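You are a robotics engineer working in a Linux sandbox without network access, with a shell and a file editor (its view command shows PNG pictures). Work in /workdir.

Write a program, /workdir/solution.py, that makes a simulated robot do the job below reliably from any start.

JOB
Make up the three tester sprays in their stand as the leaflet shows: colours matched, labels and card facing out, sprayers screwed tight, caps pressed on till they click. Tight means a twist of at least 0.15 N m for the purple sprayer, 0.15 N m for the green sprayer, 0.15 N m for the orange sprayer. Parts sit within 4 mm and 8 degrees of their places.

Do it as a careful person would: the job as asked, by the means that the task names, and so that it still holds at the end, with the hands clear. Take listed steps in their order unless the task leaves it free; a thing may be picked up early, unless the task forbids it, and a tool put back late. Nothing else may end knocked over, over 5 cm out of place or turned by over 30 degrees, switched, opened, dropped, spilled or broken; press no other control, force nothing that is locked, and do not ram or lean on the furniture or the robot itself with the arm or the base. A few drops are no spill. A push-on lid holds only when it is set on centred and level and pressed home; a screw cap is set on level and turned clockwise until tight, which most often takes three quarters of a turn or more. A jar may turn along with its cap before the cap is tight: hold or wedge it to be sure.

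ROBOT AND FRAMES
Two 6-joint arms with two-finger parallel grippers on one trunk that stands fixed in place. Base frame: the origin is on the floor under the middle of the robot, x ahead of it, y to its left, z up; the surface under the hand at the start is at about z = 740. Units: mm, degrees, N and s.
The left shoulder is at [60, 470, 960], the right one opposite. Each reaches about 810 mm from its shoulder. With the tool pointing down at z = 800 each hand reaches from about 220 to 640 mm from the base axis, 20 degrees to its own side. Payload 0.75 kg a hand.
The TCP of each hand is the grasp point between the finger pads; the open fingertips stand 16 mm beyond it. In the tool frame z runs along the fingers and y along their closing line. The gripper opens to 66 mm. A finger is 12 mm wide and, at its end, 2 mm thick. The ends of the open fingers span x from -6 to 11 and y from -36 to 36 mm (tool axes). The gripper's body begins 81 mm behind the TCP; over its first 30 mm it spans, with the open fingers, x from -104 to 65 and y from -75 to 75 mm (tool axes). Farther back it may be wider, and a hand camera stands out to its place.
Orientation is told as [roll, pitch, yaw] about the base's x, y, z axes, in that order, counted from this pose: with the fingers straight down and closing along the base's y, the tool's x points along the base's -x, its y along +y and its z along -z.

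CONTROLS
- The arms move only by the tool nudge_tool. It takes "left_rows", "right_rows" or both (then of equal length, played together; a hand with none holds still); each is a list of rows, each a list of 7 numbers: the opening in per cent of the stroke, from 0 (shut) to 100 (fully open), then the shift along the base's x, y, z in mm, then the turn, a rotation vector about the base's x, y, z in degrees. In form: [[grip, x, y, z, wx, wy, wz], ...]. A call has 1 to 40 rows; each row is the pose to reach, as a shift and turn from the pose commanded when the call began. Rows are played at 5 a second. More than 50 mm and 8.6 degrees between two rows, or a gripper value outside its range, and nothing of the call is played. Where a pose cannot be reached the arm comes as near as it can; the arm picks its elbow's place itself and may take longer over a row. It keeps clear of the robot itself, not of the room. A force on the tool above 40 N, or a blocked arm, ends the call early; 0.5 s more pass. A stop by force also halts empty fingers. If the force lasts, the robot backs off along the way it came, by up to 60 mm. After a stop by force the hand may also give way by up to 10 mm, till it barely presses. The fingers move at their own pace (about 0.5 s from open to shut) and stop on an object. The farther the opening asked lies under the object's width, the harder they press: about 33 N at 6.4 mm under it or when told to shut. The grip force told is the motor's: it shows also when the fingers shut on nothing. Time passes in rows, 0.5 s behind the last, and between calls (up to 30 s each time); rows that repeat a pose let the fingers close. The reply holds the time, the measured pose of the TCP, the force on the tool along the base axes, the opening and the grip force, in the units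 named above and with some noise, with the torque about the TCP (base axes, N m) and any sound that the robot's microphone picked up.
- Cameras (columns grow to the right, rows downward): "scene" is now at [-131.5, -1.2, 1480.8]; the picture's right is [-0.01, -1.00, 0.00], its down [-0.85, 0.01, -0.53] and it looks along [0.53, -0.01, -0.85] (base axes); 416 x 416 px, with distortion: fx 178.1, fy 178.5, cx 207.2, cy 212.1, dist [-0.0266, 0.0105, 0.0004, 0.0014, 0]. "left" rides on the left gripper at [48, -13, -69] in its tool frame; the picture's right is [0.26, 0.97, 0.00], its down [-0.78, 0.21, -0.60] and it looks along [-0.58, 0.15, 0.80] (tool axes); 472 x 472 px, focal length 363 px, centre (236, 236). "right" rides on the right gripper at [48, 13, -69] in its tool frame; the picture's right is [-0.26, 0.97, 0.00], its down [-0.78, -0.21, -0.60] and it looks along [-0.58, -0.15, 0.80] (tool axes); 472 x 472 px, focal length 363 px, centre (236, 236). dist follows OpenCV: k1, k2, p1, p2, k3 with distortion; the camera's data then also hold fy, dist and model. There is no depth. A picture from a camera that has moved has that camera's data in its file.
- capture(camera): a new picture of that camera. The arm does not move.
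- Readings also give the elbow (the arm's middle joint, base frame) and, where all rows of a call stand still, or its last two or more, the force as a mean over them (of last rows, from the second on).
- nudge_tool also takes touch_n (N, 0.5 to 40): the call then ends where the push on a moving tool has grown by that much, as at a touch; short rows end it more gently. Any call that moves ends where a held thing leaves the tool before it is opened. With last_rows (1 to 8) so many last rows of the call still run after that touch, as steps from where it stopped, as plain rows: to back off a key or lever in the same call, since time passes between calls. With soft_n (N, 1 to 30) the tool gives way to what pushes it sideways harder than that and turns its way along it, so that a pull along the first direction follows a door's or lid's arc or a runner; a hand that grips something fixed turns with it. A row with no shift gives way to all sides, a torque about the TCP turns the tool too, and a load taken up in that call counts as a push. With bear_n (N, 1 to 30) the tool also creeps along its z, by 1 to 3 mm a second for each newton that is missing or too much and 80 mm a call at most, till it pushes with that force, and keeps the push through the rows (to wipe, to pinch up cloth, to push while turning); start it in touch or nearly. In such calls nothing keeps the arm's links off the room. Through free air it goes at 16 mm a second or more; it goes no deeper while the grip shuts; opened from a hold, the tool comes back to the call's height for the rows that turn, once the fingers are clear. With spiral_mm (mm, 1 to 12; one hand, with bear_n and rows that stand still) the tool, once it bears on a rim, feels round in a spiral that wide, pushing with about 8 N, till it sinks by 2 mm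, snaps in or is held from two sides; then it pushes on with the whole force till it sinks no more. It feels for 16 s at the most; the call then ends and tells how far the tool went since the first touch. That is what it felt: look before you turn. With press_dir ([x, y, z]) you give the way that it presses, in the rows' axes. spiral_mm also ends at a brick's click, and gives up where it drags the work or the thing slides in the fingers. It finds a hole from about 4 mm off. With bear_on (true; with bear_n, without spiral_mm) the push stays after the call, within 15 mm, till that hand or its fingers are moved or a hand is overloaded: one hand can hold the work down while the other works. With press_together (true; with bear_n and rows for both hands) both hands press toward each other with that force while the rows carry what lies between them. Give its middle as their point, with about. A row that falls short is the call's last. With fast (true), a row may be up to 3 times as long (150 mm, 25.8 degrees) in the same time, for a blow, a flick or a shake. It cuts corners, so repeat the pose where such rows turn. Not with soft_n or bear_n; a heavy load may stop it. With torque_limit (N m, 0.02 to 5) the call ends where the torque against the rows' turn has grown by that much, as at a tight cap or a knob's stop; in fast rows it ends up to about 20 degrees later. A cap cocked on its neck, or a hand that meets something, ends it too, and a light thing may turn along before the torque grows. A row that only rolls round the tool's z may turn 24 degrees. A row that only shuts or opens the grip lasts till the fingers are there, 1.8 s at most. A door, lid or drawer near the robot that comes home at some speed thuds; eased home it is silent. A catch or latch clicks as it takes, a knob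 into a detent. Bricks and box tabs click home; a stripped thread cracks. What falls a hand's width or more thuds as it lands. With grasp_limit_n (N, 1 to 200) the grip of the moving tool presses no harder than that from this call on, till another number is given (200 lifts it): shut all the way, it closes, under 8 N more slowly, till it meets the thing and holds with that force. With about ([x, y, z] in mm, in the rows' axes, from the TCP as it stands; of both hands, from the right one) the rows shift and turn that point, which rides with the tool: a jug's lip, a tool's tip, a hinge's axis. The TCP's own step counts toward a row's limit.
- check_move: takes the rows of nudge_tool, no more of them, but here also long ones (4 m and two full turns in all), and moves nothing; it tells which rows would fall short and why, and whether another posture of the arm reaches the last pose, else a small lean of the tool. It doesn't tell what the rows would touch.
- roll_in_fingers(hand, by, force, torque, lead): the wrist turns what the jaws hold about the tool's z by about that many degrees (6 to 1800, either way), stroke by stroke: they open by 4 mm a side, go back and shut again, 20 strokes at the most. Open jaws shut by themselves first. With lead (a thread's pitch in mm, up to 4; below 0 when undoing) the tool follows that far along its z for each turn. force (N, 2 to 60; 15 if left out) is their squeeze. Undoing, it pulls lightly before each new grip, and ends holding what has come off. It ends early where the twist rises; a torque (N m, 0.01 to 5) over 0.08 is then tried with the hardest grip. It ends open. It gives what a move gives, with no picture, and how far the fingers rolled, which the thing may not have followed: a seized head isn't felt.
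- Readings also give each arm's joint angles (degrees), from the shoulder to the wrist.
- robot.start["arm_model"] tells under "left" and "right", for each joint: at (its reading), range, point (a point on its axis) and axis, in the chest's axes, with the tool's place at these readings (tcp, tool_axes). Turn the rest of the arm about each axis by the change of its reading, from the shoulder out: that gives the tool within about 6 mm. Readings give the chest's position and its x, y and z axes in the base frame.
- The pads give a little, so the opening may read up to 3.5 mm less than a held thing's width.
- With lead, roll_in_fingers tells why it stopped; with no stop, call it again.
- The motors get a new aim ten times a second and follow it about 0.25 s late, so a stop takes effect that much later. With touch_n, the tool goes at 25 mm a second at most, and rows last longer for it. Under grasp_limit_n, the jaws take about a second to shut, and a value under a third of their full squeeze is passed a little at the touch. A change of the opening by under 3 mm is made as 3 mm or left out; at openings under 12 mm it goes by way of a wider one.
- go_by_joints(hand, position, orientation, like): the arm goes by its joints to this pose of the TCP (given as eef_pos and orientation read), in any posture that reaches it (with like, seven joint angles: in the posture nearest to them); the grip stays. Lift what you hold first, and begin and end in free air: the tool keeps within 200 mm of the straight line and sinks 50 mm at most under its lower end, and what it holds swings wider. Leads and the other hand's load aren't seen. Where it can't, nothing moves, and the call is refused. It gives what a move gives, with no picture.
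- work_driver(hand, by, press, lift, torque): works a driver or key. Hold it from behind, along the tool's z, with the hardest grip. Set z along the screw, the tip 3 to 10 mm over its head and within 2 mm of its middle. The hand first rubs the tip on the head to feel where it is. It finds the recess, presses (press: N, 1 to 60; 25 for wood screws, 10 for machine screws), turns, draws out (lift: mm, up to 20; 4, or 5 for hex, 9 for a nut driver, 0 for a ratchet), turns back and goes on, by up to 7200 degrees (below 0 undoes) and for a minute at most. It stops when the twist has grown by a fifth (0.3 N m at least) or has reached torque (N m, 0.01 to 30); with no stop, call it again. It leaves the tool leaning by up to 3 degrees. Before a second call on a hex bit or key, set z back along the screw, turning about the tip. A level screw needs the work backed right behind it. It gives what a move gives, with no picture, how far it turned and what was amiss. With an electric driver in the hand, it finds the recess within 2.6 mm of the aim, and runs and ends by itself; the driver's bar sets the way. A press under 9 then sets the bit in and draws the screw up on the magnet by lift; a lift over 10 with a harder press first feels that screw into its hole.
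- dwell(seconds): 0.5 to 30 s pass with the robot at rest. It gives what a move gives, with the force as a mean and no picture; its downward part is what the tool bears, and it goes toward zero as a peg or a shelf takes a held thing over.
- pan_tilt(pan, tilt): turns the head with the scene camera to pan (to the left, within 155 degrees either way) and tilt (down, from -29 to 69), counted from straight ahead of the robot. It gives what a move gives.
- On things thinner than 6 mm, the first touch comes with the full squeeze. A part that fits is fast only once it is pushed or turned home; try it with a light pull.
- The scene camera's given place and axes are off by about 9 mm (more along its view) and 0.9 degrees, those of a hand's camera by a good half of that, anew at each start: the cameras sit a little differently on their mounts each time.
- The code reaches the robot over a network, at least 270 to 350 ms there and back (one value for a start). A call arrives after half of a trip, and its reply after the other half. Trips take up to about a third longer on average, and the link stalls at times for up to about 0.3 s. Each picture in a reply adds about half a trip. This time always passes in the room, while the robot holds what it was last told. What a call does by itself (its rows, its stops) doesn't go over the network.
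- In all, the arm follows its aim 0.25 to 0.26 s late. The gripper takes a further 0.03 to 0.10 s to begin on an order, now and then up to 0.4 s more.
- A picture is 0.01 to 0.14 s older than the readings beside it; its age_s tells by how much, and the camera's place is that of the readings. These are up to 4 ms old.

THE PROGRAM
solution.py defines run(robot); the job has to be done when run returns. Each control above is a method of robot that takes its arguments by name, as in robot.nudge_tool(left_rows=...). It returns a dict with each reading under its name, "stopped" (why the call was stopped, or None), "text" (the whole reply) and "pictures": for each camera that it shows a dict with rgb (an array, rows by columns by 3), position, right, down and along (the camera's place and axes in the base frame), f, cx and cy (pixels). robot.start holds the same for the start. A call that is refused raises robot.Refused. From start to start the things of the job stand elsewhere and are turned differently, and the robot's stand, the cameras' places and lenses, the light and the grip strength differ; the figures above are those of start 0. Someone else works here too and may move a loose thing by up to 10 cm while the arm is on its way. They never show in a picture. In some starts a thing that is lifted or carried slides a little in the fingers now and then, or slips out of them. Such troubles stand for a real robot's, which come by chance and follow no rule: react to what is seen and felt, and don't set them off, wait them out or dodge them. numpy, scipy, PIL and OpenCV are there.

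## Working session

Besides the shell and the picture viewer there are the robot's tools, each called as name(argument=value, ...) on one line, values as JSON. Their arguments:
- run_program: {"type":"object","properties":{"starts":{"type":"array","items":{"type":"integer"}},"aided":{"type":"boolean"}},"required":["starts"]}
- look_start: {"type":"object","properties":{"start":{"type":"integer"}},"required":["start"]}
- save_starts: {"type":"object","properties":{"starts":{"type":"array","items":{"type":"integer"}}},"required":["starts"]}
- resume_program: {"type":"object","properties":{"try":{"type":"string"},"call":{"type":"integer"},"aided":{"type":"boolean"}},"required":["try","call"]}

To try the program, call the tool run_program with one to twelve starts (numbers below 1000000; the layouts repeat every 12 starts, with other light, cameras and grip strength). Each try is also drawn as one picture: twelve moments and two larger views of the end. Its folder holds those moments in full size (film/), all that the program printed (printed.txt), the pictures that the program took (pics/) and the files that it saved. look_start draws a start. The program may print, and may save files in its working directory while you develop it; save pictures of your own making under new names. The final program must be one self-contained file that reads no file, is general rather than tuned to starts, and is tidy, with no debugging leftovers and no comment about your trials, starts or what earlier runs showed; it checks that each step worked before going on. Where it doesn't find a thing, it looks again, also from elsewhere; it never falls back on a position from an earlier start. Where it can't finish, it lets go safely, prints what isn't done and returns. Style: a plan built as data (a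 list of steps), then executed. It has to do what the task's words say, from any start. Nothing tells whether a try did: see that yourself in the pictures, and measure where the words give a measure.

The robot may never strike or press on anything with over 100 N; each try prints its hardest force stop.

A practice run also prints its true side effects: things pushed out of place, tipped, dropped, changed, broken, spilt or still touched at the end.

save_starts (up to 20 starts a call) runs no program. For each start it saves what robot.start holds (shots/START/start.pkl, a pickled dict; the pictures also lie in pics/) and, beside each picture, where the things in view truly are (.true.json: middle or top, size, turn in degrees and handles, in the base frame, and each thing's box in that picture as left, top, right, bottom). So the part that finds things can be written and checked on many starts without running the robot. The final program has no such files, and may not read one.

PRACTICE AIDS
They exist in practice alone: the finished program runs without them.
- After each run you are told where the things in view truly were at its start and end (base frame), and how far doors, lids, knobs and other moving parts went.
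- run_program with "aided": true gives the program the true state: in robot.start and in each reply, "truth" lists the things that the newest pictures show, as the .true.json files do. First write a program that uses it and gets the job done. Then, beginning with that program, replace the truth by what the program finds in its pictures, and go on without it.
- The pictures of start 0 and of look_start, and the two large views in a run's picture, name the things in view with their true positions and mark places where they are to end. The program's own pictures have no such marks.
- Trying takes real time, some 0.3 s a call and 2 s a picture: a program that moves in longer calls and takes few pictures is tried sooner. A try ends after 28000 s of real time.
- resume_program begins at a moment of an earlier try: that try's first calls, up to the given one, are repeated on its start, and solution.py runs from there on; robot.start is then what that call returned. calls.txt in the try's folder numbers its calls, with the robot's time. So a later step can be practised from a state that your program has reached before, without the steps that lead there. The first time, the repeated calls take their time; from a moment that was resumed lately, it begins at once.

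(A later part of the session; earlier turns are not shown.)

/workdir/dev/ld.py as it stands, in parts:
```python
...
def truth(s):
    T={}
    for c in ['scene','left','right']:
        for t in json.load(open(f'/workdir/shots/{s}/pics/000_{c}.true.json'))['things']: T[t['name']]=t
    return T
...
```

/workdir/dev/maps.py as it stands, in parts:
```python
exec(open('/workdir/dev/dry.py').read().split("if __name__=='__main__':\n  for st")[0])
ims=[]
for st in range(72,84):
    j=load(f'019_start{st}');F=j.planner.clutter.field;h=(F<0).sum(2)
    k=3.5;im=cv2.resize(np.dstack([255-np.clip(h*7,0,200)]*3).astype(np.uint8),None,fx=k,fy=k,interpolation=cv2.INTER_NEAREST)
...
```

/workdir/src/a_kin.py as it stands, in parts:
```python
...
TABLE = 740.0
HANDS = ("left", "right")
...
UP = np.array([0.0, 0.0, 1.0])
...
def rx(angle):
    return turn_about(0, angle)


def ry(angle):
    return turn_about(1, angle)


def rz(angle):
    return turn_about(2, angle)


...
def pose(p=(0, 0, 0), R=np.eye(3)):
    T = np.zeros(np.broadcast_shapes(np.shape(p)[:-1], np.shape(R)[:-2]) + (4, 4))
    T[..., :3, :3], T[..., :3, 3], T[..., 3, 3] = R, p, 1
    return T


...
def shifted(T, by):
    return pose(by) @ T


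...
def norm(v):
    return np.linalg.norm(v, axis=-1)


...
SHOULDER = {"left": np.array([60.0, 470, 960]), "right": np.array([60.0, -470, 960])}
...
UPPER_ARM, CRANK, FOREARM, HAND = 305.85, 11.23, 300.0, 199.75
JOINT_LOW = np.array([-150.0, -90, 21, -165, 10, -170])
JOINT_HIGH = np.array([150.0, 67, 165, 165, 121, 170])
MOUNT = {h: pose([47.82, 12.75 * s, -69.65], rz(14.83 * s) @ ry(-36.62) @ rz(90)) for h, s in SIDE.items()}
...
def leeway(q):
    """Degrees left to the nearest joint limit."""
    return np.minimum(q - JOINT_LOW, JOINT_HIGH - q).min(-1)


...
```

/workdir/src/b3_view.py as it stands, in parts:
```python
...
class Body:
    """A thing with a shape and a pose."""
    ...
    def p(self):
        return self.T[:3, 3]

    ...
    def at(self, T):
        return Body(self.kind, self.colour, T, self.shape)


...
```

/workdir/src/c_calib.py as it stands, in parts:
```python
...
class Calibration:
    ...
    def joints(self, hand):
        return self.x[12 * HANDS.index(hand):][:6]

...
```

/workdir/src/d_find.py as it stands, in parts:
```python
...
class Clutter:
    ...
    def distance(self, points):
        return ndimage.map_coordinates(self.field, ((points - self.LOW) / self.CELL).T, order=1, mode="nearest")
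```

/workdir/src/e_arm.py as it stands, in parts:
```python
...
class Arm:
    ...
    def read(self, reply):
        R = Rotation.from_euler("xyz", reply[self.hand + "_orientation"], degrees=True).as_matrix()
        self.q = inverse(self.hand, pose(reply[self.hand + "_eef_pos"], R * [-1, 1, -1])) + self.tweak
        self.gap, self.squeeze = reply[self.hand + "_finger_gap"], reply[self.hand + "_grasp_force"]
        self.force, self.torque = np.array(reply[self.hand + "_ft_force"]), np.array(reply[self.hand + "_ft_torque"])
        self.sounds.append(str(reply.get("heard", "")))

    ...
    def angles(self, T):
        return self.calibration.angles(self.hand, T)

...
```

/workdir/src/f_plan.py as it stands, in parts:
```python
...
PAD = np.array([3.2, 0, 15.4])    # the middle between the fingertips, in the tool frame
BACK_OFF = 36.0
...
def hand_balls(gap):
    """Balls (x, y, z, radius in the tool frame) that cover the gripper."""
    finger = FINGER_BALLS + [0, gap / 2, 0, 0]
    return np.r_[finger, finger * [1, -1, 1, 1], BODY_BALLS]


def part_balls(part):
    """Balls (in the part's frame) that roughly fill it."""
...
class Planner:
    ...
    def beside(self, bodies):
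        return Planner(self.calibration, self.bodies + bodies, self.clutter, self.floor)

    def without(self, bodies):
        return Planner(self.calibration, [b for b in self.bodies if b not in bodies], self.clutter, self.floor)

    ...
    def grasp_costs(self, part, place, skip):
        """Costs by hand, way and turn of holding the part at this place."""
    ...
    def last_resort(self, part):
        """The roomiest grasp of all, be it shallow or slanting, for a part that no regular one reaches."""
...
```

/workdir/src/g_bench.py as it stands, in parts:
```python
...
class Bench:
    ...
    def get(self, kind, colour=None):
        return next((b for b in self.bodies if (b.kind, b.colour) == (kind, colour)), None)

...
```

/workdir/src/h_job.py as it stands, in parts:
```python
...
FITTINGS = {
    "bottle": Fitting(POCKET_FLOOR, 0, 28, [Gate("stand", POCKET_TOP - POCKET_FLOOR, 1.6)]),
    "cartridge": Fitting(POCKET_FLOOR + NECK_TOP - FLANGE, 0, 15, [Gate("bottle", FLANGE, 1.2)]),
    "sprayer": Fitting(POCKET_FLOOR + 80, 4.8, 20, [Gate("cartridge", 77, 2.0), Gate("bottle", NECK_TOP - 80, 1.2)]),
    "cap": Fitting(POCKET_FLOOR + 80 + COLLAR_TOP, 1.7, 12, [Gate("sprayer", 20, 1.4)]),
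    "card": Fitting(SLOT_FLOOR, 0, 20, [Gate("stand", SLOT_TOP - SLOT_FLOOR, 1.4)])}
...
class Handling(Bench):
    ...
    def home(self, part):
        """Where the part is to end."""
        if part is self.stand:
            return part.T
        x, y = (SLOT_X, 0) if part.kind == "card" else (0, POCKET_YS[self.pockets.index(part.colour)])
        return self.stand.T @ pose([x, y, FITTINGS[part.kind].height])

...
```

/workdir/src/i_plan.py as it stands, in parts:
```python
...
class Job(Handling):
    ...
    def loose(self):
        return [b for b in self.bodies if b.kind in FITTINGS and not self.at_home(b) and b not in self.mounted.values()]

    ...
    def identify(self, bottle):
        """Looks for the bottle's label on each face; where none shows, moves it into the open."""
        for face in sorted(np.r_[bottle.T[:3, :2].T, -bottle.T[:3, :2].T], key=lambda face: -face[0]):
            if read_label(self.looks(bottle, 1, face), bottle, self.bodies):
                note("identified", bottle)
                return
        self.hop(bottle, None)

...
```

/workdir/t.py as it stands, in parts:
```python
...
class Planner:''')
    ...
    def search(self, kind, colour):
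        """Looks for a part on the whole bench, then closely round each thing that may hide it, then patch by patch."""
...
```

```bash
cd /workdir; cat dev/sm.py; cat dev/ld.py; ls runs | tail -30; ls runs/020_start95; grep -n "" runs/020_start95/out.txt | sed -n '60,200p' | cut -c1-220 | grep -v " down \| measure " | head -70
```

```text
"""compact summary of dev logs: python3 dev/sm.py RUNPREFIX"""
import sys,glob,re,pickle
for d in sorted(glob.glob(f'/workdir/runs/{sys.argv[1]}*')):
    o=[];m=0;lo=9;jam=0
    for l in open(d+'/out.txt'):
        w=l.split()
        if not w: continue
        if 'Setback' in l: o.append('\n   !! '+l[9:].strip()+' ');continue
        if '>>' in l and 'go_by' not in l: o.append('{'+l.strip()[:90]+'}');continue
        if w[0][0]!='[' or len(w)<2: 
            if w[0]!='==': o.append(l.strip()[:150])
            continue
        k=w[1];g=lambda n:re.search(' '+n+r'=(\[[^\]]*\]|\S+)',l).group(1)
        if k=='route': o.append(f"{w[0]}{w[2][0]}{w[3][:4] if w[2]!='card' else 'ard'}:{g('hand')[0]}{float(g('lean')):.0f}");m=0;lo=9
        elif k=='approach' and float(g('score'))<.5: o.append('ap'+g('score'))
        elif k=='measure':
            m+=1;lo=min(lo,float(g('score')))
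            if g('k')!='0': o.append('slid'+g('k'))
        elif k=='put': o.append(f"m{m}"+(f"lo{lo}" if lo<.45 else '')+(f"p{g('score')}" if float(g('score'))<.55 else ''))
        elif k=='tight': o.append(f"T{g('n')}{g('last')}".replace(' ',''))
        elif k=='screwed': o.append('r'+g('rise'))
        elif k=='heard': o.append(w[2])
        elif k=='inspect' and float(g('score'))<.5: o.append('in'+g('score'))
        elif k in('locate','spotted','lost','identified','last','loose','suspect'): o.append(w[0]+' '.join(w[1:5]))
    print(d[-12:],' '.join(o))
import glob,json,pickle,os,sys,time
os.environ.setdefault('OMP_NUM_THREADS','1')
from PIL import Image
for _f in sorted(glob.glob('/workdir/src/*.py')): exec(compile(open(_f).read(),_f,'exec'))
np.set_printoptions(precision=2,suppress=True,linewidth=200)
if 'View' not in globals():
  class View:
    def __init__(s,hand,pic,gap=66):
        s.hand=hand;s.rgb=pic['rgb'];s.f=pic['f'];s.centre=np.array([pic['cx'],pic['cy']])-.5
        s.T=pose(pic['position'],Rotation.from_matrix(np.transpose([pic['right'],pic['down'],pic['along']])).as_matrix())
        s.q=inverse(hand,s.T@inv(MOUNT[hand]))
def loadpic(f):
    p=json.load(open(f[:-4]+'.json'));p['rgb']=np.array(Image.open(f).convert('RGB'));return p
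def loadviews(run,skip0=True):
    V=[]
    for f in sorted(glob.glob(run+'/pics/*.png'),key=lambda f:int(os.path.basename(f).split('_')[0])):
        h=f[:-4].split('_')[-1]
        if h=='scene' or (skip0 and '/000_' in f): continue
        v=View(h,loadpic(f),66);v.name=os.path.basename(f)[:-4];V.append(v)
    return V
def truth(s):
    T={}
    for c in ['scene','left','right']:
        for t in json.load(open(f'/workdir/shots/{s}/pics/000_{c}.true.json'))['things']: T[t['name']]=t
    return T
def readq(o,h): return inverse(h,pose(o[h+'_eef_pos'],Rotation.from_euler('xyz',o[h+'_orientation'],degrees=True).as_matrix()@np.diag([-1,1,-1])))
def loadrun(run):
    "views of a recorded run, with gap, truth and call number"
    L=pickle.load(open(run+'/log.pkl','rb'));V=loadviews(run);k=0;last=L[0][2]
    for i,(n,kw,o,t) in enumerate(L):
        if 'left_finger_gap' in o:last=o
        if n=='capture' and kw['camera']!='scene':
            v=V[k];k+=1;v.gap=last[v.hand+'_finger_gap'];v.truth=o.get('truth');v.call=i
    return L,V
def draw(view,bodies,k=2,fingers=True):
    im=cv2.resize((255*np.clip(view.rgb/190.,0,1)**.7).astype(np.uint8),None,fx=k,fy=k,interpolation=cv2.INTER_CUBIC)
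    for b in bodies+(view.fingers() if fingers else []):
        e=Edges(b,view,bodies if b.kind!='finger' else []);e.locate()
        for p in e.pixels: cv2.circle(im,(int((p[0]+.5)*k*8-4),int((p[1]+.5)*k*8-4)),7,(0,255,255),-1,cv2.LINE_AA,3)
    return np.ascontiguousarray(im[::-1,::-1])
def sheet(rows,out='/workdir/m.png'):
    W=max(sum(i.shape[1] for i in r) for r in rows);H=sum(max(i.shape[0] for i in r) for r in rows);M=np.zeros((H,W,3),np.uint8);y=0
    for r in rows:
        x=0
        for i in r: M[y:y+i.shape[0],x:x+i.shape[1]]=i;x+=i.shape[1]
        y+=max(i.shape[0] for i in r)
    Image.fromarray(M).save(out)
NAMES={**{b+' tester bottle':('bottle',i) for i,b in enumerate(('lavender','lime','sandal'))},'tester card':('card',None),
 **{c+n:(k,i) for i,c in enumerate(COLOURS) for n,k in((' scent cartridge','cartridge'),(' sprayer','sprayer'),(' spray cap','cap'))}}
def truepose(t):
    k=NAMES[t['name']][0];mid={'bottle':46,'cartridge':22,'sprayer':-6.8,'cap':12.5,'card':27.5}[k]
    R=rz(t['yaw']+90) if k in('bottle','card') and t['tilt']<10 else rz(t['yaw'])@ry(t['tilt'])
    return pose(np.array(t['centre'])-R[:,2]*mid,R)
018_start78
018_start79
018_start80
018_start81
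018_start82
018_start83
019_start72
019_start73
019_start74
019_start75
019_start76
019_start77
019_start78
019_start79
019_start80
019_start81
019_start82
019_start83
020_start84
020_start85
020_start86
020_start87
020_start88
020_start89
020_start90
020_start91
020_start92
020_start93
020_start94
020_start95
calls.txt
film
film.png
log.pkl
out.txt
pics
printed.txt
solution.py
62:[258] seated purple bottle miss=[ 0.8 -1.1 -0.3] TRUE mine-[ 3.8 -2.4 -0.4] tilt 1/1.0 yaw -88/-90
63:[263] put purple bottle score=0.81 off=[-0.2 -0.2 -0.4] lean=0.21 TRUE mine-[ 3.  -3.3 -0.4] tilt 0/0.2 yaw -88/-90
64:== 263 place bottle 0 t=475
65:[263] route green bottle cost=11.35 hand=left lean=20.00 to=[410. -40. 740.] TRUE mine-[ 3.2 -3.   0.1] tilt 0/0.3 yaw -78/-78
66:[269] approach green bottle score=0.65 moved=[ 0.6 -0.4 -0.1 -0.4 -0.2 -0.8] TRUE mine-[ 3.7 -3.2  0. ] tilt 0/0.2 yaw -78/-79
72:[284] seated green bottle miss=[-1.2 -1.9  0.5] TRUE mine-[ 4.6 -3.6 -0.5] tilt 2/1.1 yaw -76/-85
73:[288] put green bottle score=0.69 off=[-1.4 -2.  -0.2] lean=0.27 TRUE mine-[ 3.6 -3.8 -0.2] tilt 0/0.3 yaw -80/-83
74:[288] route green bottle cost=5.43 hand=right lean=10.00 to=[ 503.1 -163.2  746. ] TRUE mine-[ 3.6 -3.8 -0.2] tilt 0/0.3 yaw -80/-83
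75:[294] approach green bottle score=0.60 moved=[-0.3  0.6  0.5  0.5 -0.   4.4] TRUE mine-[ 3.2 -3.6  0.4] tilt 0/0.2 yaw -80/-78
84:[317] seated green bottle miss=[0.1 0.8 0.4] TRUE mine-[ 3.6 -3.7 -0.1] tilt 0/0.3 yaw -92/-91
85:[322] put green bottle score=0.80 off=[0.2 0.7 0.2] lean=0.26 TRUE mine-[ 3.3 -3.6  0.2] tilt 0/0.3 yaw -92/-90
86:== 322 place bottle 1 t=580
87:[322] route orange bottle cost=6.07 hand=right lean=20.00 to=[ 503.1 -238.2  746. ] TRUE mine-[ 3.3 -3.3  0.7] tilt 0/0.6 yaw -142/-142
88:[328] approach orange bottle score=0.67 moved=[ 0.2 -0.6 -0.1 -0.2 -0.2  0.4] TRUE mine-[ 3.3 -3.8  0.6] tilt 0/0.3 yaw -142/-142
97:[356] seated orange bottle miss=[-0.   0.9  0. ] TRUE mine-[ 3.6 -3.7 -0.3] tilt 0/0.2 yaw -88/-90
98:[361] put orange bottle score=0.82 off=[-0.5 -0.1 -0.4] lean=0.42 TRUE mine-[ 2.9 -3.2 -0.4] tilt 0/0.4 yaw -89/-91
99:== 361 place bottle 2 t=648
100:[361] route purple cartridge cost=7.93 hand=right lean=10.00 to=[503.  -88.3 801.8] TRUE mine-[ 2.7 -3.7 -0.6] tilt 0/0.1 yaw 170
101:[367] approach purple cartridge score=0.70 moved=[-0.4  0.4  0.7  0.7 -0.5 -0. ] TRUE mine-[ 2.1 -3.5  0.1] tilt 0/0.8 yaw 170
111:[395] seated purple cartridge miss=[ 0.1  0.4 -0.5] TRUE mine-[ 3.8 -2.6 -0.7] tilt 0/0.5 yaw -161
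112:[400] put purple cartridge score=0.85 off=[-1.2 -1.1  1.2] lean=0.34 TRUE mine-[ 2.7 -3.5  1. ] tilt 0/0.3 yaw -161
113:== 400 place cartridge 0 t=717
114:[400] route green cartridge cost=7.76 hand=right lean=0.00 to=[ 503.3 -162.6  801.8] TRUE mine-[ 3.3 -3.5  2.3] tilt 0/0.6 yaw -115
115:[406] approach green cartridge score=0.72 moved=[-0.1  0.3 -0.7  0.6 -0.5 -0.4] TRUE mine-[ 3.  -3.5  1.5] tilt 0/0.8 yaw -115
125:[436] seated green cartridge miss=[0.5 0.9 0.2] TRUE mine-[ 2.8 -3.1  0.4] tilt 0/1.1 yaw -100
126:[441] put green cartridge score=0.87 off=[ 0.1 -1.   1.7] lean=0.51 TRUE mine-[ 3.3 -3.7  1.5] tilt 0/0.5 yaw -99
127:== 441 place cartridge 1 t=789
128:[441] route orange cartridge cost=11.94 hand=right lean=10.00 to=[ 502.9 -238.2  801.8] TRUE mine-[ 3.1 -3.3 -0.7] tilt 0/0.5 yaw 3
129:[448] approach orange cartridge score=0.80 moved=[ 0.2  0.   2.2  0.3  0.4 -0.1] TRUE mine-[ 3.4 -3.4  1.6] tilt 0/0.2 yaw 3
130:Setback: the fingers missed the orange cartridge.
131:== 464 recovered t=841
132:[470] locate orange cartridge score=0.71 TRUE mine-[ 2.7 -2.7 -0.2] tilt 0/0.9 yaw 3
133:[470] route orange cartridge cost=11.24 hand=right lean=10.00 to=[ 502.9 -238.2  801.8] TRUE mine-[ 2.7 -2.7 -0.2] tilt 0/0.9 yaw 3
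134:[475] approach orange cartridge score=0.79 moved=[ 0.2 -0.2  1.3  0.2  0.5  0.4] TRUE mine-[ 3.  -2.9  1.2] tilt 0/1.3 yaw 3
135:[481] suspect green cap  TRUE mine-[-14.3 -94.8  -0.5] tilt 0/0.7 yaw -51
145:[504] seated orange cartridge miss=[-0.7  1.6  0.1] TRUE mine-[ 3.  -2.1  0.3] tilt 0/2.0 yaw -163
146:[509] put orange cartridge score=0.82 off=[-0.7  0.4  0.8] lean=0.20 TRUE mine-[ 3.2 -2.9  0.6] tilt 0/0.2 yaw -163
147:[519] locate green cap score=0.00 TRUE mine-[-14.3 -94.8  -0.5] tilt 0/0.7 yaw -51
148:[531] spotted green cap  TRUE mine-[ 3.3 -2.3  0.1] tilt 0/0.9 yaw -51
149:[542] locate green cap score=0.80 TRUE mine-[ 3.4 -2.9 -0.1] tilt 0/0.6 yaw -51
150:== 542 place cartridge 2 t=1056
151:[542] route purple sprayer cost=9.15 hand=right lean=70.00 to=[503.  -88.3 826. ] TRUE mine-[ 2.6 -3.4 -1.1] tilt 90/91.1 yaw 0
152:[546] approach purple sprayer score=0.77 moved=[-0.5  0.7  0.3  0.   0.3  0.1] TRUE mine-[ 2.1 -2.7 -0.8] tilt 90/91.4 yaw 0
167:[582] seated purple sprayer miss=[-0.2  0.1  4.1] TRUE mine-[ 3.8 -2.8 -0.5] tilt 1/0.4 yaw -180
168:[587] put purple sprayer score=0.66 off=[0.5 0.4 4.8] lean=0.26 TRUE mine-[ 2.5 -1.9 -0. ] tilt 0/0.3 yaw 180
169:[594] approach purple sprayer score=0.59 moved=[ 0.9 -1.4 -0.7  0.1  0.1 -0. ] TRUE mine-[ 3.4 -3.3 -0.7] tilt 0/0.1 yaw 180
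170:[654] firm purple sprayer k=16 n=32 stopped=False twist=0.49 true=[501.0, -85.0, 820.0] y-18 t1
171:[662] firm purple sprayer k=4 n=34 stopped=False twist=0.47 true=[500.0, -85.0, 819.0] y-18 t0
172:[662] tight purple sprayer hand=right lean=10.00 n=34 base=0.07 last=[0.24, 0.49, 0.21, 0.47]
173:[669] screwed purple sprayer rise=-0.36 lean=0.05 scores=[0.72, 0.72, 0.07, 0.05, -0.0, 0.03, 0.03, 0.01, 0.05, 0.05] TRUE mine-[ 3.4 -3.4 -0.2] tilt 0/0.0 yaw -18
174:== 669 screw sprayer 0 t=1303
175:[669] route green sprayer cost=8.40 hand=right lean=70.00 to=[ 503.3 -162.6  826. ] TRUE mine-[ 3.2 -3.1  1.1] tilt 90/90.1 yaw -31
176:[674] approach green sprayer score=0.57 moved=[-0.1  0.8 -0.6  0.1 -0.1  0.6] TRUE mine-[ 3.  -2.2  0.5] tilt 90/90.2 yaw -31
191:[716] seated green sprayer miss=[-0.1 -0.1  4.7] TRUE mine-[ 3.4 -2.3 -0.4] tilt 0/0.3 yaw 61
192:[721] put green sprayer score=0.78 off=[1.  1.1 4.8] lean=0.18 TRUE mine-[ 3.3 -2.5  0. ] tilt 0/0.2 yaw 61
193:[727] approach green sprayer score=0.71 moved=[ 0.  -1.1 -0.2  0.3  0.2  0. ] TRUE mine-[ 3.3 -3.6 -0.1] tilt 0/0.3 yaw 61
194:[785] firm green sprayer k=16 n=32 stopped=False twist=0.45 true=[499.0, -160.0, 820.0] y-136 t1
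195:[790] firm green sprayer k=2 n=33 stopped=False twist=0.33 true=[500.0, -160.0, 820.0] y-136 t0
196:[790] tight green sprayer hand=right lean=0.00 n=33 base=0.06 last=[0.05, 0.19, 0.45, 0.33]
197:[797] screwed green sprayer rise=-0.41 lean=0.16 scores=[0.7, 0.5, 0.07, 0.08, 0.06, 0.06, 0.03, 0.08, 0.05, 0.08] TRUE mine-[ 3.8 -3.1 -0.2] tilt 0/0.2 yaw -136
198:== 797 screw sprayer 1 t=1551
199:[797] route orange sprayer cost=8.67 hand=right lean=50.00 to=[ 502.9 -238.2  826. ] TRUE mine-[ 3.2 -3.   0.2] tilt 90/89.1 yaw 78
200:[801] approach orange sprayer score=0.64 moved=[ 0.   0.8  1.  -0.7  0.1  0.1] TRUE mine-[ 3.2 -2.2  1.3] tilt 90/89.8 yaw 78
```

```bash
cd /workdir; cat > dev/moves.py <<'EOF'
exec(open('/workdir/dev/ld.py').read())
for d in sorted(glob.glob('/workdir/runs/019_*')+glob.glob('/workdir/runs/020_*')+glob.glob('/workdir/runs/016_*')+glob.glob('/workdir/runs/017_*')):
    try: D=pickle.load(open(d+'/log.pkl','rb'))
    except Exception as e: continue
    L=D['log'];last={};near={}
    for i,(n,k,o,t) in enumerate(L):
        for h in HANDS:
            if h+'_eef_pos' in o:
                for nm,(c,_) in last.items():
                    if norm(np.array(o[h+'_eef_pos'])-c)<60: near[nm]=True
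        for t in o.get('truth') or []:
            nm=t['name'];c=np.array(t.get('centre',[0,0,0]),float)
            if nm in last and norm(c-last[nm][0])>20 and not near.get(nm): print(d[-11:],int(d[-2:])%12,nm,last[nm],'->',c,i,'%.0f'%norm(c-last[nm][0]))
            last[nm]=(c,i);near[nm]=any(h+'_eef_pos' in o and norm(np.array(o[h+'_eef_pos'])-c)<60 for h in HANDS) or near.get(nm) and n=='capture'
EOF
python3 dev/moves.py | cut -c1-170 | head -60
```

```text
016_start56 8 trial disinfectant bottle (array([410., 745., 806.]), 2) -> [665. 210. 806.] 7 593
016_start56 8 trial disinfectant bottle (array([665., 210., 806.]), 24) -> [410. 745. 806.] 26 593
016_start56 8 trial disinfectant bottle (array([410., 745., 806.]), 40) -> [665. 210. 806.] 43 593
016_start56 8 trial disinfectant bottle (array([665., 210., 806.]), 43) -> [410. 745. 806.] 51 593
017_start71 11 trial disinfectant bottle (array([410., 795., 806.]), 0) -> [665. 260. 806.] 5 593
019_start74 2 orange spray cap (array([372.,  45., 752.]), 163) -> [293. 100. 752.] 164 96
019_start74 2 orange sprayer (array([360., -95., 756.]), 1089) -> [298. -98. 756.] 1090 62
019_start76 4 lime tester bottle (array([493., -58., 795.]), 1271) -> [492. -57. 881.] 1272 86
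019_start76 4 lime tester bottle (array([502., -58., 819.]), 1420) -> [501. -57. 904.] 1421 85
019_start78 6 tester card (array([450., -60., 773.]), 1010) -> [452. -60. 819.] 1011 46
019_start78 6 tester card (array([452., -60., 819.]), 1012) -> [600. -60. 891.] 1013 165
019_start79 7 purple sprayer (array([ 391., -367.,  756.]), 602) -> [ 358. -338.  756.] 603 44
019_start80 8 trial disinfectant bottle (array([665., 210., 806.]), 31) -> [410. 745. 806.] 35 593
019_start80 8 trial disinfectant bottle (array([410., 745., 806.]), 49) -> [665. 210. 806.] 51 593
019_start80 8 trial disinfectant bottle (array([665., 210., 806.]), 51) -> [410. 745. 806.] 52 593
019_start80 8 trial disinfectant bottle (array([410., 745., 806.]), 64) -> [665. 210. 806.] 87 593
019_start80 8 trial disinfectant bottle (array([665., 210., 806.]), 87) -> [410. 745. 806.] 91 593
019_start80 8 trial disinfectant bottle (array([410., 745., 806.]), 92) -> [665. 210. 806.] 93 593
019_start80 8 trial disinfectant bottle (array([665., 210., 806.]), 93) -> [410. 745. 806.] 93 593
019_start80 8 trial disinfectant bottle (array([410., 745., 806.]), 93) -> [665. 210. 806.] 94 593
019_start80 8 trial disinfectant bottle (array([665., 210., 806.]), 94) -> [410. 745. 806.] 94 593
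019_start80 8 trial disinfectant bottle (array([410., 745., 806.]), 94) -> [665. 210. 806.] 95 593
019_start80 8 trial disinfectant bottle (array([665., 210., 806.]), 95) -> [410. 745. 806.] 95 593
019_start80 8 trial disinfectant bottle (array([410., 745., 806.]), 95) -> [665. 210. 806.] 96 593
019_start80 8 trial disinfectant bottle (array([665., 210., 806.]), 96) -> [410. 745. 806.] 96 593
019_start80 8 trial disinfectant bottle (array([410., 745., 806.]), 96) -> [665. 210. 806.] 97 593
019_start80 8 trial disinfectant bottle (array([665., 210., 806.]), 97) -> [410. 745. 806.] 97 593
019_start80 8 trial disinfectant bottle (array([410., 745., 806.]), 97) -> [665. 210. 806.] 98 593
019_start80 8 trial disinfectant bottle (array([665., 210., 806.]), 98) -> [410. 745. 806.] 98 593
019_start80 8 trial disinfectant bottle (array([410., 745., 806.]), 101) -> [665. 210. 806.] 129 593
019_start80 8 trial disinfectant bottle (array([665., 210., 806.]), 137) -> [410. 745. 806.] 175 593
019_start80 8 trial disinfectant bottle (array([410., 745., 806.]), 185) -> [665. 210. 806.] 187 593
019_start80 8 trial disinfectant bottle (array([665., 210., 806.]), 207) -> [410. 745. 806.] 208 593
019_start80 8 trial disinfectant bottle (array([410., 745., 806.]), 208) -> [665. 210. 806.] 209 593
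019_start80 8 trial disinfectant bottle (array([665., 210., 806.]), 218) -> [410. 745. 806.] 219 593
019_start80 8 trial disinfectant bottle (array([410., 745., 806.]), 694) -> [665. 210. 806.] 709 593
019_start80 8 trial disinfectant bottle (array([665., 210., 806.]), 732) -> [410. 745. 806.] 734 593
019_start80 8 trial disinfectant bottle (array([410., 745., 806.]), 809) -> [665. 210. 806.] 833 593
019_start80 8 trial disinfectant bottle (array([665., 210., 806.]), 834) -> [410. 745. 806.] 845 593
019_start80 8 trial disinfectant bottle (array([410., 745., 806.]), 977) -> [665. 210. 806.] 1004 593
019_start80 8 trial disinfectant bottle (array([665., 210., 806.]), 1005) -> [410. 745. 806.] 1006 593
020_start90 6 green sprayer (array([ 408., -320.,  756.]), 567) -> [ 388. -374.  756.] 568 58
020_start90 6 tester card (array([449., -61., 773.]), 1107) -> [449. -62. 817.] 1108 44
020_start90 6 tester card (array([449., -62., 817.]), 1109) -> [601. -65. 896.] 1110 171
020_start95 11 green spray cap (array([ 608., -115.,  752.]), 477) -> [612. -93. 753.] 478 22
020_start95 11 green spray cap (array([612., -93., 753.]), 478) -> [625. -23. 752.] 479 71
```

```bash
cd /workdir; cat > /tmp/t1.py <<'EOF'
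exec(open('/workdir/dev/dry.py').read().split("if __name__=='__main__'")[0])
j=load('020_start95',978)
part=j.get('cap',1);P=j.planner
print(P.clutter.distance(np.array([[x,-26,z] for z in (760,800) for x in range(600,720,20)])))
rng=np.random.default_rng(0);balls=hand_balls(25.5+7)
for hand in HANDS:
    n=300000
    turn,lean,slant,level=rng.uniform([-180,-90,-22,15],[180,90,22,23],(n,4)).T
    grasps = pose(np.outer(level, UP), rz(turn) @ ry(180 - lean) @ rx(slant)) @ pose(4 * UP - PAD)
    T=part.T@grasps
    m=norm(T[:,:3,3]-HAND*T[:,:3,2]-SHOULDER[hand])<615
    T,turn,lean,slant,level=(a[m] for a in (T,turn,lean,slant,level))
    stops = np.array([T, T @ pose(-BACK_OFF * UP), shifted(T, 35 * UP)])
    q=j.calibration.angles(hand,stops)
    lw=leeway(q)
    print(hand,m.sum(),(lw>2).sum(1),(lw>2).all(0).sum(),((lw>2).all(0)&(np.ptp(q,axis=0).max(1)<50)).sum())
    print(j.calibration.joints(hand))
    k=np.flatnonzero(lw[0]>-3)
    print(len(k), 'which limit', np.bincount(np.minimum(q[0] - JOINT_LOW, JOINT_HIGH - q[0]).argmin(1)))
    k=np.flatnonzero((lw>2).all(0))[:3000]
    if len(k):
        room=P.room(stops[:,k],balls,[part],8).min(0)
        for i in k[np.argsort(-room)[:6]]: print(' room %.1f'%room[list(k).index(i)],np.array([turn[i],lean[i],slant[i],level[i]]),q[:,i].round().tolist())
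    print(P.last_resort(part).cost)
EOF
python3 /tmp/t1.py; python3 - <<'EOF'
import pickle
s=pickle.load(open('/workdir/shots/0/start.pkl','rb'))
for j in s['arm_model']['left']['joints'] if isinstance(s['arm_model']['left'],dict) and 'joints' in s['arm_model']['left'] else [s['arm_model']['left']]: print(j)
EOF
```

```text
[81.03 62.81 44.8  26.62  9.14 -5.   97.38 80.44 62.09 45.   27.24 10.41]
left 27587 [   0 5457    0] 0 0
[ 1.53  0.04 -0.18 -4.8  -0.81  1.34]
0 which limit [    0 26451     0   735   281   120]
inf
right 47469 [ 3049 22410 14644] 2342 2342
[ 0.88  0.53 -0.45 -3.01 -0.68  1.63]
16867 which limit [    0 42190     0  2283  2157   839]
 room -14.3 [ 29.86  48.25 -17.49  22.22] [[33.0, 65.0, 52.0, 50.0, 21.0, -44.0], [32.0, 56.0, 65.0, 62.0, 18.0, -58.0], [33.0, 61.0, 53.0, 45.0, 23.0, -39.0]]
 room -14.5 [38.88 50.27 -8.43 21.77] [[34.0, 64.0, 53.0, 47.0, 17.0, -47.0], [33.0, 56.0, 67.0, 62.0, 15.0, -63.0], [34.0, 60.0, 55.0, 41.0, 20.0, -41.0]]
 room -14.8 [ 30.75  49.67 -15.08  20.53] [[34.0, 64.0, 53.0, 51.0, 17.0, -46.0], [33.0, 56.0, 67.0, 66.0, 15.0, -62.0], [34.0, 60.0, 55.0, 45.0, 19.0, -39.0]]
 room -15.0 [ 29.74  48.67 -15.94  22.5 ] [[34.0, 64.0, 53.0, 47.0, 19.0, -41.0], [33.0, 56.0, 66.0, 61.0, 16.0, -56.0], [34.0, 60.0, 54.0, 42.0, 21.0, -36.0]]
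 room -15.4 [39.14 48.32 -6.68 19.24] [[34.0, 65.0, 51.0, 35.0, 19.0, -35.0], [34.0, 56.0, 65.0, 46.0, 15.0, -47.0], [34.0, 61.0, 53.0, 31.0, 21.0, -31.0]]
 room -15.4 [37.43 50.45 -9.24 17.76] [[34.0, 65.0, 53.0, 48.0, 17.0, -48.0], [33.0, 56.0, 67.0, 65.0, 14.0, -65.0], [34.0, 60.0, 55.0, 42.0, 19.0, -41.0]]
inf
{'at': [55.61, 36.36, 0.0, 40.87, 0.07, 104.23, 55.3], 'range': [[-175.0, 175.0], [-104.0, 70.0], [0.0, 0.0], [2.0, 178.0], [-175.0, 175.0], [-105.0, 126.0], [-175.0, 175.0]], 'point': [[60.0, 470.0, -48.1], [60.0, 470.0, 0.0], [60.0, 470.0, 0.0], [187.6, 283.7, 206.3], [297.7, 122.7, 250.5], [352.8, 42.2, 272.6], [351.2, 44.4, 167.9]], 'axis': [[0.0, 0.0, -1.0], [0.8252, 0.5649, 0.0], [0.0, 0.0, 0.0], [0.8252, 0.5649, 0.0], [-0.5509, 0.8048, -0.2211], [0.8253, 0.5646, -0.0012], [0.0154, -0.0203, 0.9997]], 'slides': [False, False, False, False, False, False, False], 'tcp': [349.8, 46.3, 73.0], 'tool_axes': [[-0.9999, 0.0047, 0.0147], [0.005, 0.9998, 0.0202], [-0.0146, 0.0203, -0.9997]]}
```

```bash
cd /workdir; sed -i 's/JOINT_HIGH = np.array(\[150.0, 67, 165/JOINT_HIGH = np.array([150.0, 71.5, 165/' src/a_kin.py; python3 /tmp/t1.py
```

```text
[81.03 62.81 44.8  26.62  9.14 -5.   97.38 80.44 62.09 45.   27.24 10.41]
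left 27587 [    0 13114  4095] 0 0
[ 1.53  0.04 -0.18 -4.8  -0.81  1.34]
4939 which limit [    0 25055     0  1221  1021   290]
inf
right 47469 [13752 30910 24431] 12758 12758
[ 0.88  0.53 -0.45 -3.01 -0.68  1.63]
26163 which limit [    0 38333  1117  2996  3697  1326]
 room -7.7 [ 14.98  35.15 -21.7   21.75] [[34.0, 69.0, 38.0, 20.0, 35.0, 1.0], [34.0, 59.0, 54.0, 23.0, 30.0, -3.0], [34.0, 65.0, 39.0, 19.0, 37.0, 2.0]]
 room -9.4 [  6.72  34.78 -19.62  19.65] [[37.0, 69.0, 38.0, 4.0, 34.0, 23.0], [37.0, 58.0, 54.0, 4.0, 29.0, 22.0], [37.0, 65.0, 39.0, 4.0, 37.0, 23.0]]
 room -10.1 [32.92 40.01 -6.28 17.6 ] [[36.0, 68.0, 40.0, 10.0, 32.0, -5.0], [36.0, 58.0, 55.0, 12.0, 27.0, -6.0], [36.0, 64.0, 41.0, 9.0, 35.0, -4.0]]
 room -10.3 [ 22.34  38.55 -14.46  17.19] [[35.0, 68.0, 40.0, 14.0, 32.0, 0.0], [35.0, 58.0, 55.0, 16.0, 27.0, -3.0], [35.0, 64.0, 41.0, 13.0, 34.0, 1.0]]
 room -10.6 [ 22.73  36.84 -12.17  22.03] [[36.0, 69.0, 36.0, 9.0, 36.0, 5.0], [36.0, 59.0, 52.0, 10.0, 31.0, 4.0], [36.0, 66.0, 37.0, 8.0, 39.0, 6.0]]
 room -11.1 [25.37 37.54 -9.86 20.84] [[36.0, 69.0, 36.0, 7.0, 36.0, 4.0], [36.0, 59.0, 52.0, 8.0, 31.0, 3.0], [36.0, 66.0, 37.0, 7.0, 39.0, 5.0]]
inf
```

```bash
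cd /workdir; cat > dev/mc.py <<'EOF'
exec(open('/workdir/dev/dry.py').read().split("if __name__=='__main__'")[0])
rng=np.random.default_rng(1);ORDER=list(FITTINGS);tot=collections.Counter()
for st in sys.argv[1:]:
    j=load(f'019_start{st}');P=j.planner
    for n,t in j.truth.items():
        if j.get(*n) is None and n[0]!='bottle': j.search(*n)
    while j.get('bottle') is not None: j.identify(j.get('bottle'))
    start={b:b.T.copy() for b in j.bodies}
    for part in [b for b in j.bodies if b.kind in('bottle','cap','sprayer')]:
        if part.kind!='bottle' and part.p[2]>TABLE+22: continue
        for b,T in start.items(): b.T=T.copy()
        if part.kind!='bottle' or True:
          for b in j.bodies:
            if b.kind in ORDER and b is not part and ORDER.index(b.kind)<ORDER.index(part.kind): b.T=j.home(b)
        n=0;bad=[]
        for _ in range(40):
            T=shifted(start[part],rz(rng.uniform(0,360))[:,0]*rng.uniform(45,100))
            if T[0,3]<250 or P.room(shifted(T,8*UP),part_balls(part),[part])<9.5 or min(norm(T[:3,3]-SHOULDER[h]) for h in HANDS)>800: continue
            part.T=T;n+=1
            c=P.grasp_costs(part,T,[part]).min()
            k='ok'
            if c==np.inf:
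                k='resort' if P.last_resort(part).cost<np.inf else 'bad'
                if k=='bad' and P.without([b for b in j.loose() if b is not part]).grasp_costs(part,T,[part]).min()<np.inf: k='hop'
                if k=='bad': bad.append(T[:2,3].round().astype(int).tolist())
            tot[part.kind,k]+=1
            if n>=6: break
        if bad: print(int(st)%12,part,start[part][:3,3].round(),len(bad),'/',n,bad,flush=True)
print(sorted(tot.items()))
EOF
(python3 dev/mc.py 72 73 74 75 76 77 > /tmp/a.txt & python3 dev/mc.py 78 79 80 81 82 83 > /tmp/b.txt; wait); cat /tmp/a.txt /tmp/b.txt
```

```text
[(('bottle', 'ok'), 105), (('bottle', 'resort'), 3), (('cap', 'ok'), 107), (('cap', 'resort'), 1)]
6 green bottle [768. 274. 739.] 2 / 6 [[813, 324], [820, 358]]
11 green cap [ 611. -119.  739.] 1 / 6 [[623, -32]]
[(('bottle', 'bad'), 2), (('bottle', 'ok'), 103), (('bottle', 'resort'), 3), (('cap', 'bad'), 1), (('cap', 'ok'), 97), (('cap', 'resort'), 10)]
```

```bash
cd /workdir; cat > /tmp/t2.py <<'EOF'
exec(open('/workdir/dev/dry.py').read().split("if __name__=='__main__'")[0])
for st in range(72,84):
    j=load(f'019_start{st}');P=j.planner;o=[]
    filling = [Body(k, c, pose()) for k in ("bottle", "sprayer") for c in range(3)]
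    filling = [body.at(j.home(body)) for body in filling]
    for kind in ('sprayer','cap'):
      for c in range(3):
        part=j.get(kind,c)
        if part is None: continue
        earlier = [b for b in j.bodies if b.kind in list(FITTINGS)[:list(FITTINGS).index(kind)]]
        later = P.without(earlier).beside(filling).grasp_costs(part, part.T, [part]).min()
        unfilled = P.without(earlier).grasp_costs(part, part.T, [part]).min()
        o.append(f'{kind[0]}{c}({part.p[0]:.0f},{part.p[1]:.0f}) {later:.1f}/{unfilled:.1f}')
    print(st%12,' '.join(o))
j=load('020_start95',978);part=j.get('cap',1)
P=j.planner.without([b for b in j.bodies if b.kind in FITTINGS and b is not part])
print(P.grasp_costs(part,part.T,[part]).min(),P.last_resort(part).cost)
EOF
python3 /tmp/t2.py
```

```text
0 s0(379,-153) 1.5/1.5 s1(503,-413) 1.9/1.9 s2(474,-167) 1.9/1.7 c0(427,47) 1.6/1.6 c1(331,38) 1.5/1.5 c2(310,-33) 1.5/1.5
1 s0(643,-262) 4.6/4.6 s1(491,-379) 2.8/2.8 s2(557,-68) inf/5.5 c0(450,-147) 1.6/1.6 c1(679,234) 3.2/3.2 c2(440,-201) 1.6/1.6
2 s0(463,-203) 1.7/1.7 s1(658,-366) 3.0/3.0 s2(344,-99) 1.7/1.7 c0(352,-44) 1.5/1.5 c1(486,52) 2.0/1.8 c2(366,41) 1.5/1.5
3 s0(422,-233) 1.7/1.5 s1(661,-179) 2.6/2.6 s2(605,-139) 6.8/6.8 c0(582,99) 2.1/2.1 c1(407,24) 1.6/1.6 c2(397,112) 1.4/1.4
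4 s0(402,-160) 2.3/1.7 s1(519,-209) 3.5/2.2 s2(490,-30) 5.1/2.6 c0(327,39) 1.5/1.5 c1(465,218) 1.5/1.5 c2(519,235) 1.8/1.8
5 s0(355,-216) 1.4/1.4 s1(580,-357) 1.5/1.5 s2(379,-339) 1.6/1.6 c0(546,183) 1.6/1.6 c1(483,226) 1.5/1.5 c2(459,125) 1.5/1.5
6 s0(654,-127) 5.4/5.4 s1(410,-330) 1.8/1.8 s2(359,-44) 1.9/1.9 c0(429,70) 1.6/1.6 c1(357,-101) 1.5/1.5 c2(485,256) 1.7/1.7
7 s0(390,-361) 1.6/1.6 s1(312,-225) 1.9/1.9 s2(444,-308) 4.3/4.3 c0(509,260) 1.6/1.6 c1(498,-158) 2.1/1.7 c2(659,221) 2.6/2.6
8 s0(586,-376) 4.8/4.8 s1(579,-334) 2.9/2.5 s2(474,-355) 4.9/4.0 c0(269,-222) 1.5/1.5 c1(350,-105) 1.5/1.5 c2(282,-151) 1.4/1.4
9 s0(637,-188) 3.8/3.8 s1(404,-143) 1.7/1.7 s2(662,-342) 6.5/6.5 c0(514,182) 1.6/1.6 c1(507,127) 1.7/1.7 c2(443,48) 1.7/1.7
10 s0(477,-194) 3.8/3.5 s1(389,-275) 2.8/2.8 s2(296,-181) 1.6/1.6 c0(437,-115) 3.3/1.8 c1(340,16) 1.5/1.5 c2(389,211) 1.5/1.5
11 s0(491,-550) 1.4/1.4 s1(512,-316) inf/10.3 s2(285,-172) 1.5/1.5 c0(556,-0) 2.7/2.7 c1(611,-119) inf/inf c2(615,139) 3.1/3.1
inf 3.365174421623913
```

```bash
cd /workdir; cat > /tmp/t3.py <<'EOF'
exec(open('/workdir/dev/lk.py').read().split("if __name__")[0])
for d in sorted(glob.glob('/workdir/runs/01[1-9]_*')+glob.glob('/workdir/runs/020_*')):
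    try: D=pickle.load(open(d+'/log.pkl','rb'))
    except Exception: continue
    if not isinstance(D,dict): continue
    c=[(l['call'],t['name'][0],t['tilt']) for l in D['looks'] for t in l['truth'] or [] if 'spray cap' in t['name'] and t['tilt']>40]
    if c: print(d[-11:],len(c),c[:3],c[-2:])
EOF
python3 /tmp/t3.py; grep -n "cap" runs/020_start84/out.txt | grep -v "down\|measure" | cut -c1-200 | head -50
```

```text
013_start24 36 [(568, 'p', 89), (574, 'p', 90), (578, 'p', 90)] [(698, 'p', 180), (699, 'p', 180)]
211:[837] route purple cap cost=7.78 hand=left lean=30.00 to=[549.   17.2 849.8] TRUE mine-[-1.   1.6  1. ] tilt 0/0.7 yaw -85
212:[843] approach purple cap score=0.69 moved=[-0.1  0.6  0.9 -0.4 -0.  -0. ] TRUE mine-[-1.1  2.4  1.9] tilt 0/0.3 yaw -85
221:[872] seated purple cap miss=[ 0.6 -0.4  1. ] TRUE mine-[-0.7  2.2 -0.1] tilt 3/1.9 yaw -42
222:[877] put purple cap score=0.57 off=[-0.7  1.1  3.6] lean=0.54 TRUE mine-[-2.7  3.2  1.9] tilt 0/0.5 yaw -40
223:[883] approach purple cap score=0.57 moved=[-0.6  0.1  1.7 -0.  -0.2  0. ] TRUE mine-[-3.3  3.4  3.6] tilt 0/0.2 yaw -40
224:[889] press purple cap force=4 off=[-0.1  0.5 -3.2] felt=[-1.2  0.9 10.2] true=[552.0, 14.0, 863.0] y-40 t0
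226:[890] press purple cap force=10 off=[-0.5  0.3 -4.6] felt=[-4.4  4.3 14.6] true=[551.0, 14.0, 862.0] y-39 t0
227:== 892 click cap 0 t=1678
228:[892] route green cap cost=7.15 hand=right lean=20.00 to=[549.4 -58.6 849.8]
229:[897] approach green cap score=0.61 moved=[-0.8 -1.1  2.2  0.1 -0.7 -0.8] TRUE mine-[-1.7  0.4  2.9] tilt 0/1.3 yaw 60
238:[924] seated green cap miss=[ 0.   0.  -0.4] TRUE mine-[-1.7  0.3  0.7] tilt 2/1.0 yaw 42
239:[929] put green cap score=0.56 off=[-1.6 -0.7  3.4] lean=0.15 TRUE mine-[-2.2  0.6  1.7] tilt 0/0.1 yaw 43
240:[935] approach green cap score=0.60 moved=[ -1.   -0.5  25.8 179.8  -0.    0.4] TRUE mine-[-3.1  0.1  2.5] tilt 0/179.7 yaw 43
241:Setback: the green cap is not as it was.
243:[950] locate green cap score=0.49 TRUE mine-[-0.7  1.1  0.2] tilt 0/1.3 yaw 43
244:[950] route orange cap cost=6.64 hand=right lean=10.00 to=[ 549.7 -133.5  849.8] TRUE mine-[-0.8  1.6  0.8] tilt 0/1.3 yaw -178
245:[954] approach orange cap score=0.38 moved=[-0.3 -0.7  1.9 -0.1 -0.3 -0. ] TRUE mine-[-3.2 54.   2.7] tilt 0/1.0 yaw -179
246:Setback: the fingers missed the orange cap.
248:[972] locate orange cap score=0.00 TRUE mine-[-3.2 54.   2.7] tilt 0/1.0 yaw -179
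249:[983] spotted orange cap  TRUE mine-[-0.8  1.3  1.7] tilt 0/0.3 yaw -179
250:[990] locate orange cap score=0.84 TRUE mine-[-0.6  1.8  0.7] tilt 0/0.3 yaw -179
251:[994] approach green cap score=0.65 moved=[ -1.4  -0.6  26.5 179.9  -0.    0.5] TRUE mine-[-2.3  0.3  1.7] tilt 0/179.7 yaw 43
252:Setback: the green cap is not as it was.
254:[1009] locate green cap score=0.53 TRUE mine-[-1.5  1.9  0.2] tilt 0/2.0 yaw 43
255:[1009] route orange cap cost=6.66 hand=right lean=10.00 to=[ 549.7 -133.5  849.8] TRUE mine-[-0.6  1.8  0.7] tilt 0/0.3 yaw -179
256:[1014] approach orange cap score=0.82 moved=[-0.9 -0.8  2.4  0.3 -0.3 -0.1] TRUE mine-[-1.5  1.   3.1] tilt 0/0.4 yaw -179
265:[1041] seated orange cap miss=[ 0.7 -0.7 -0.4] TRUE mine-[-1.   1.   0.5] tilt 1/1.6 yaw 152
266:[1046] put orange cap score=0.60 off=[-2.8 -0.6  3.8] lean=0.43 TRUE mine-[-2.2  0.9  2.1] tilt 0/0.4 yaw 151
267:[1052] approach orange cap score=0.53 moved=[-0.9 -0.4  0.5  0.1 -0.1  0. ] TRUE mine-[-3.   0.5  2.6] tilt 0/0.1 yaw 151
269:[1058] press orange cap force=4 off=[-0.3 -0.8 -4.1] felt=[0.6 1.1 9.8] true=[550.0, -135.0, 862.0] y151 t0
270:== 1060 click cap 2 t=2062
271:[1064] approach green cap score=0.62 moved=[-1.2 -2.3  2.2 -0.2 -0.3 -0. ] TRUE mine-[-3.  -0.   2.5] tilt 0/0.3 yaw 43
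273:[1070] press green cap force=4 off=[-0.1 -0.3 -3.6] felt=[-2.6 -1.7 11.5] true=[551.0, -59.0, 862.0] y43 t0
274:== 1072 click cap 1 t=2080
294:[1126] inspect purple cap score=0.55 off=[-0.9 -0.1  1.5 -0.2 -1.4 -0.1] TRUE mine-[-2.1  2.4  0.8] tilt 0/1.4 yaw -39
295:== 1126 inspect cap 0 t=2211
296:[1131] inspect green cap score=0.57 off=[ 0.3  1.   0.8  0.1 -0.3 -0.1] TRUE mine-[-0.7  2.4  0.1] tilt 0/0.3 yaw 43
297:== 1131 inspect cap 1 t=2230
298:[1135] inspect orange cap score=0.57 off=[-3.  -0.6  1.5 -2.2  2.  -0.1] TRUE mine-[-2.4  1.4  0.8] tilt 0/3.0 yaw 151
299:== 1135 inspect cap 2 t=2240
```

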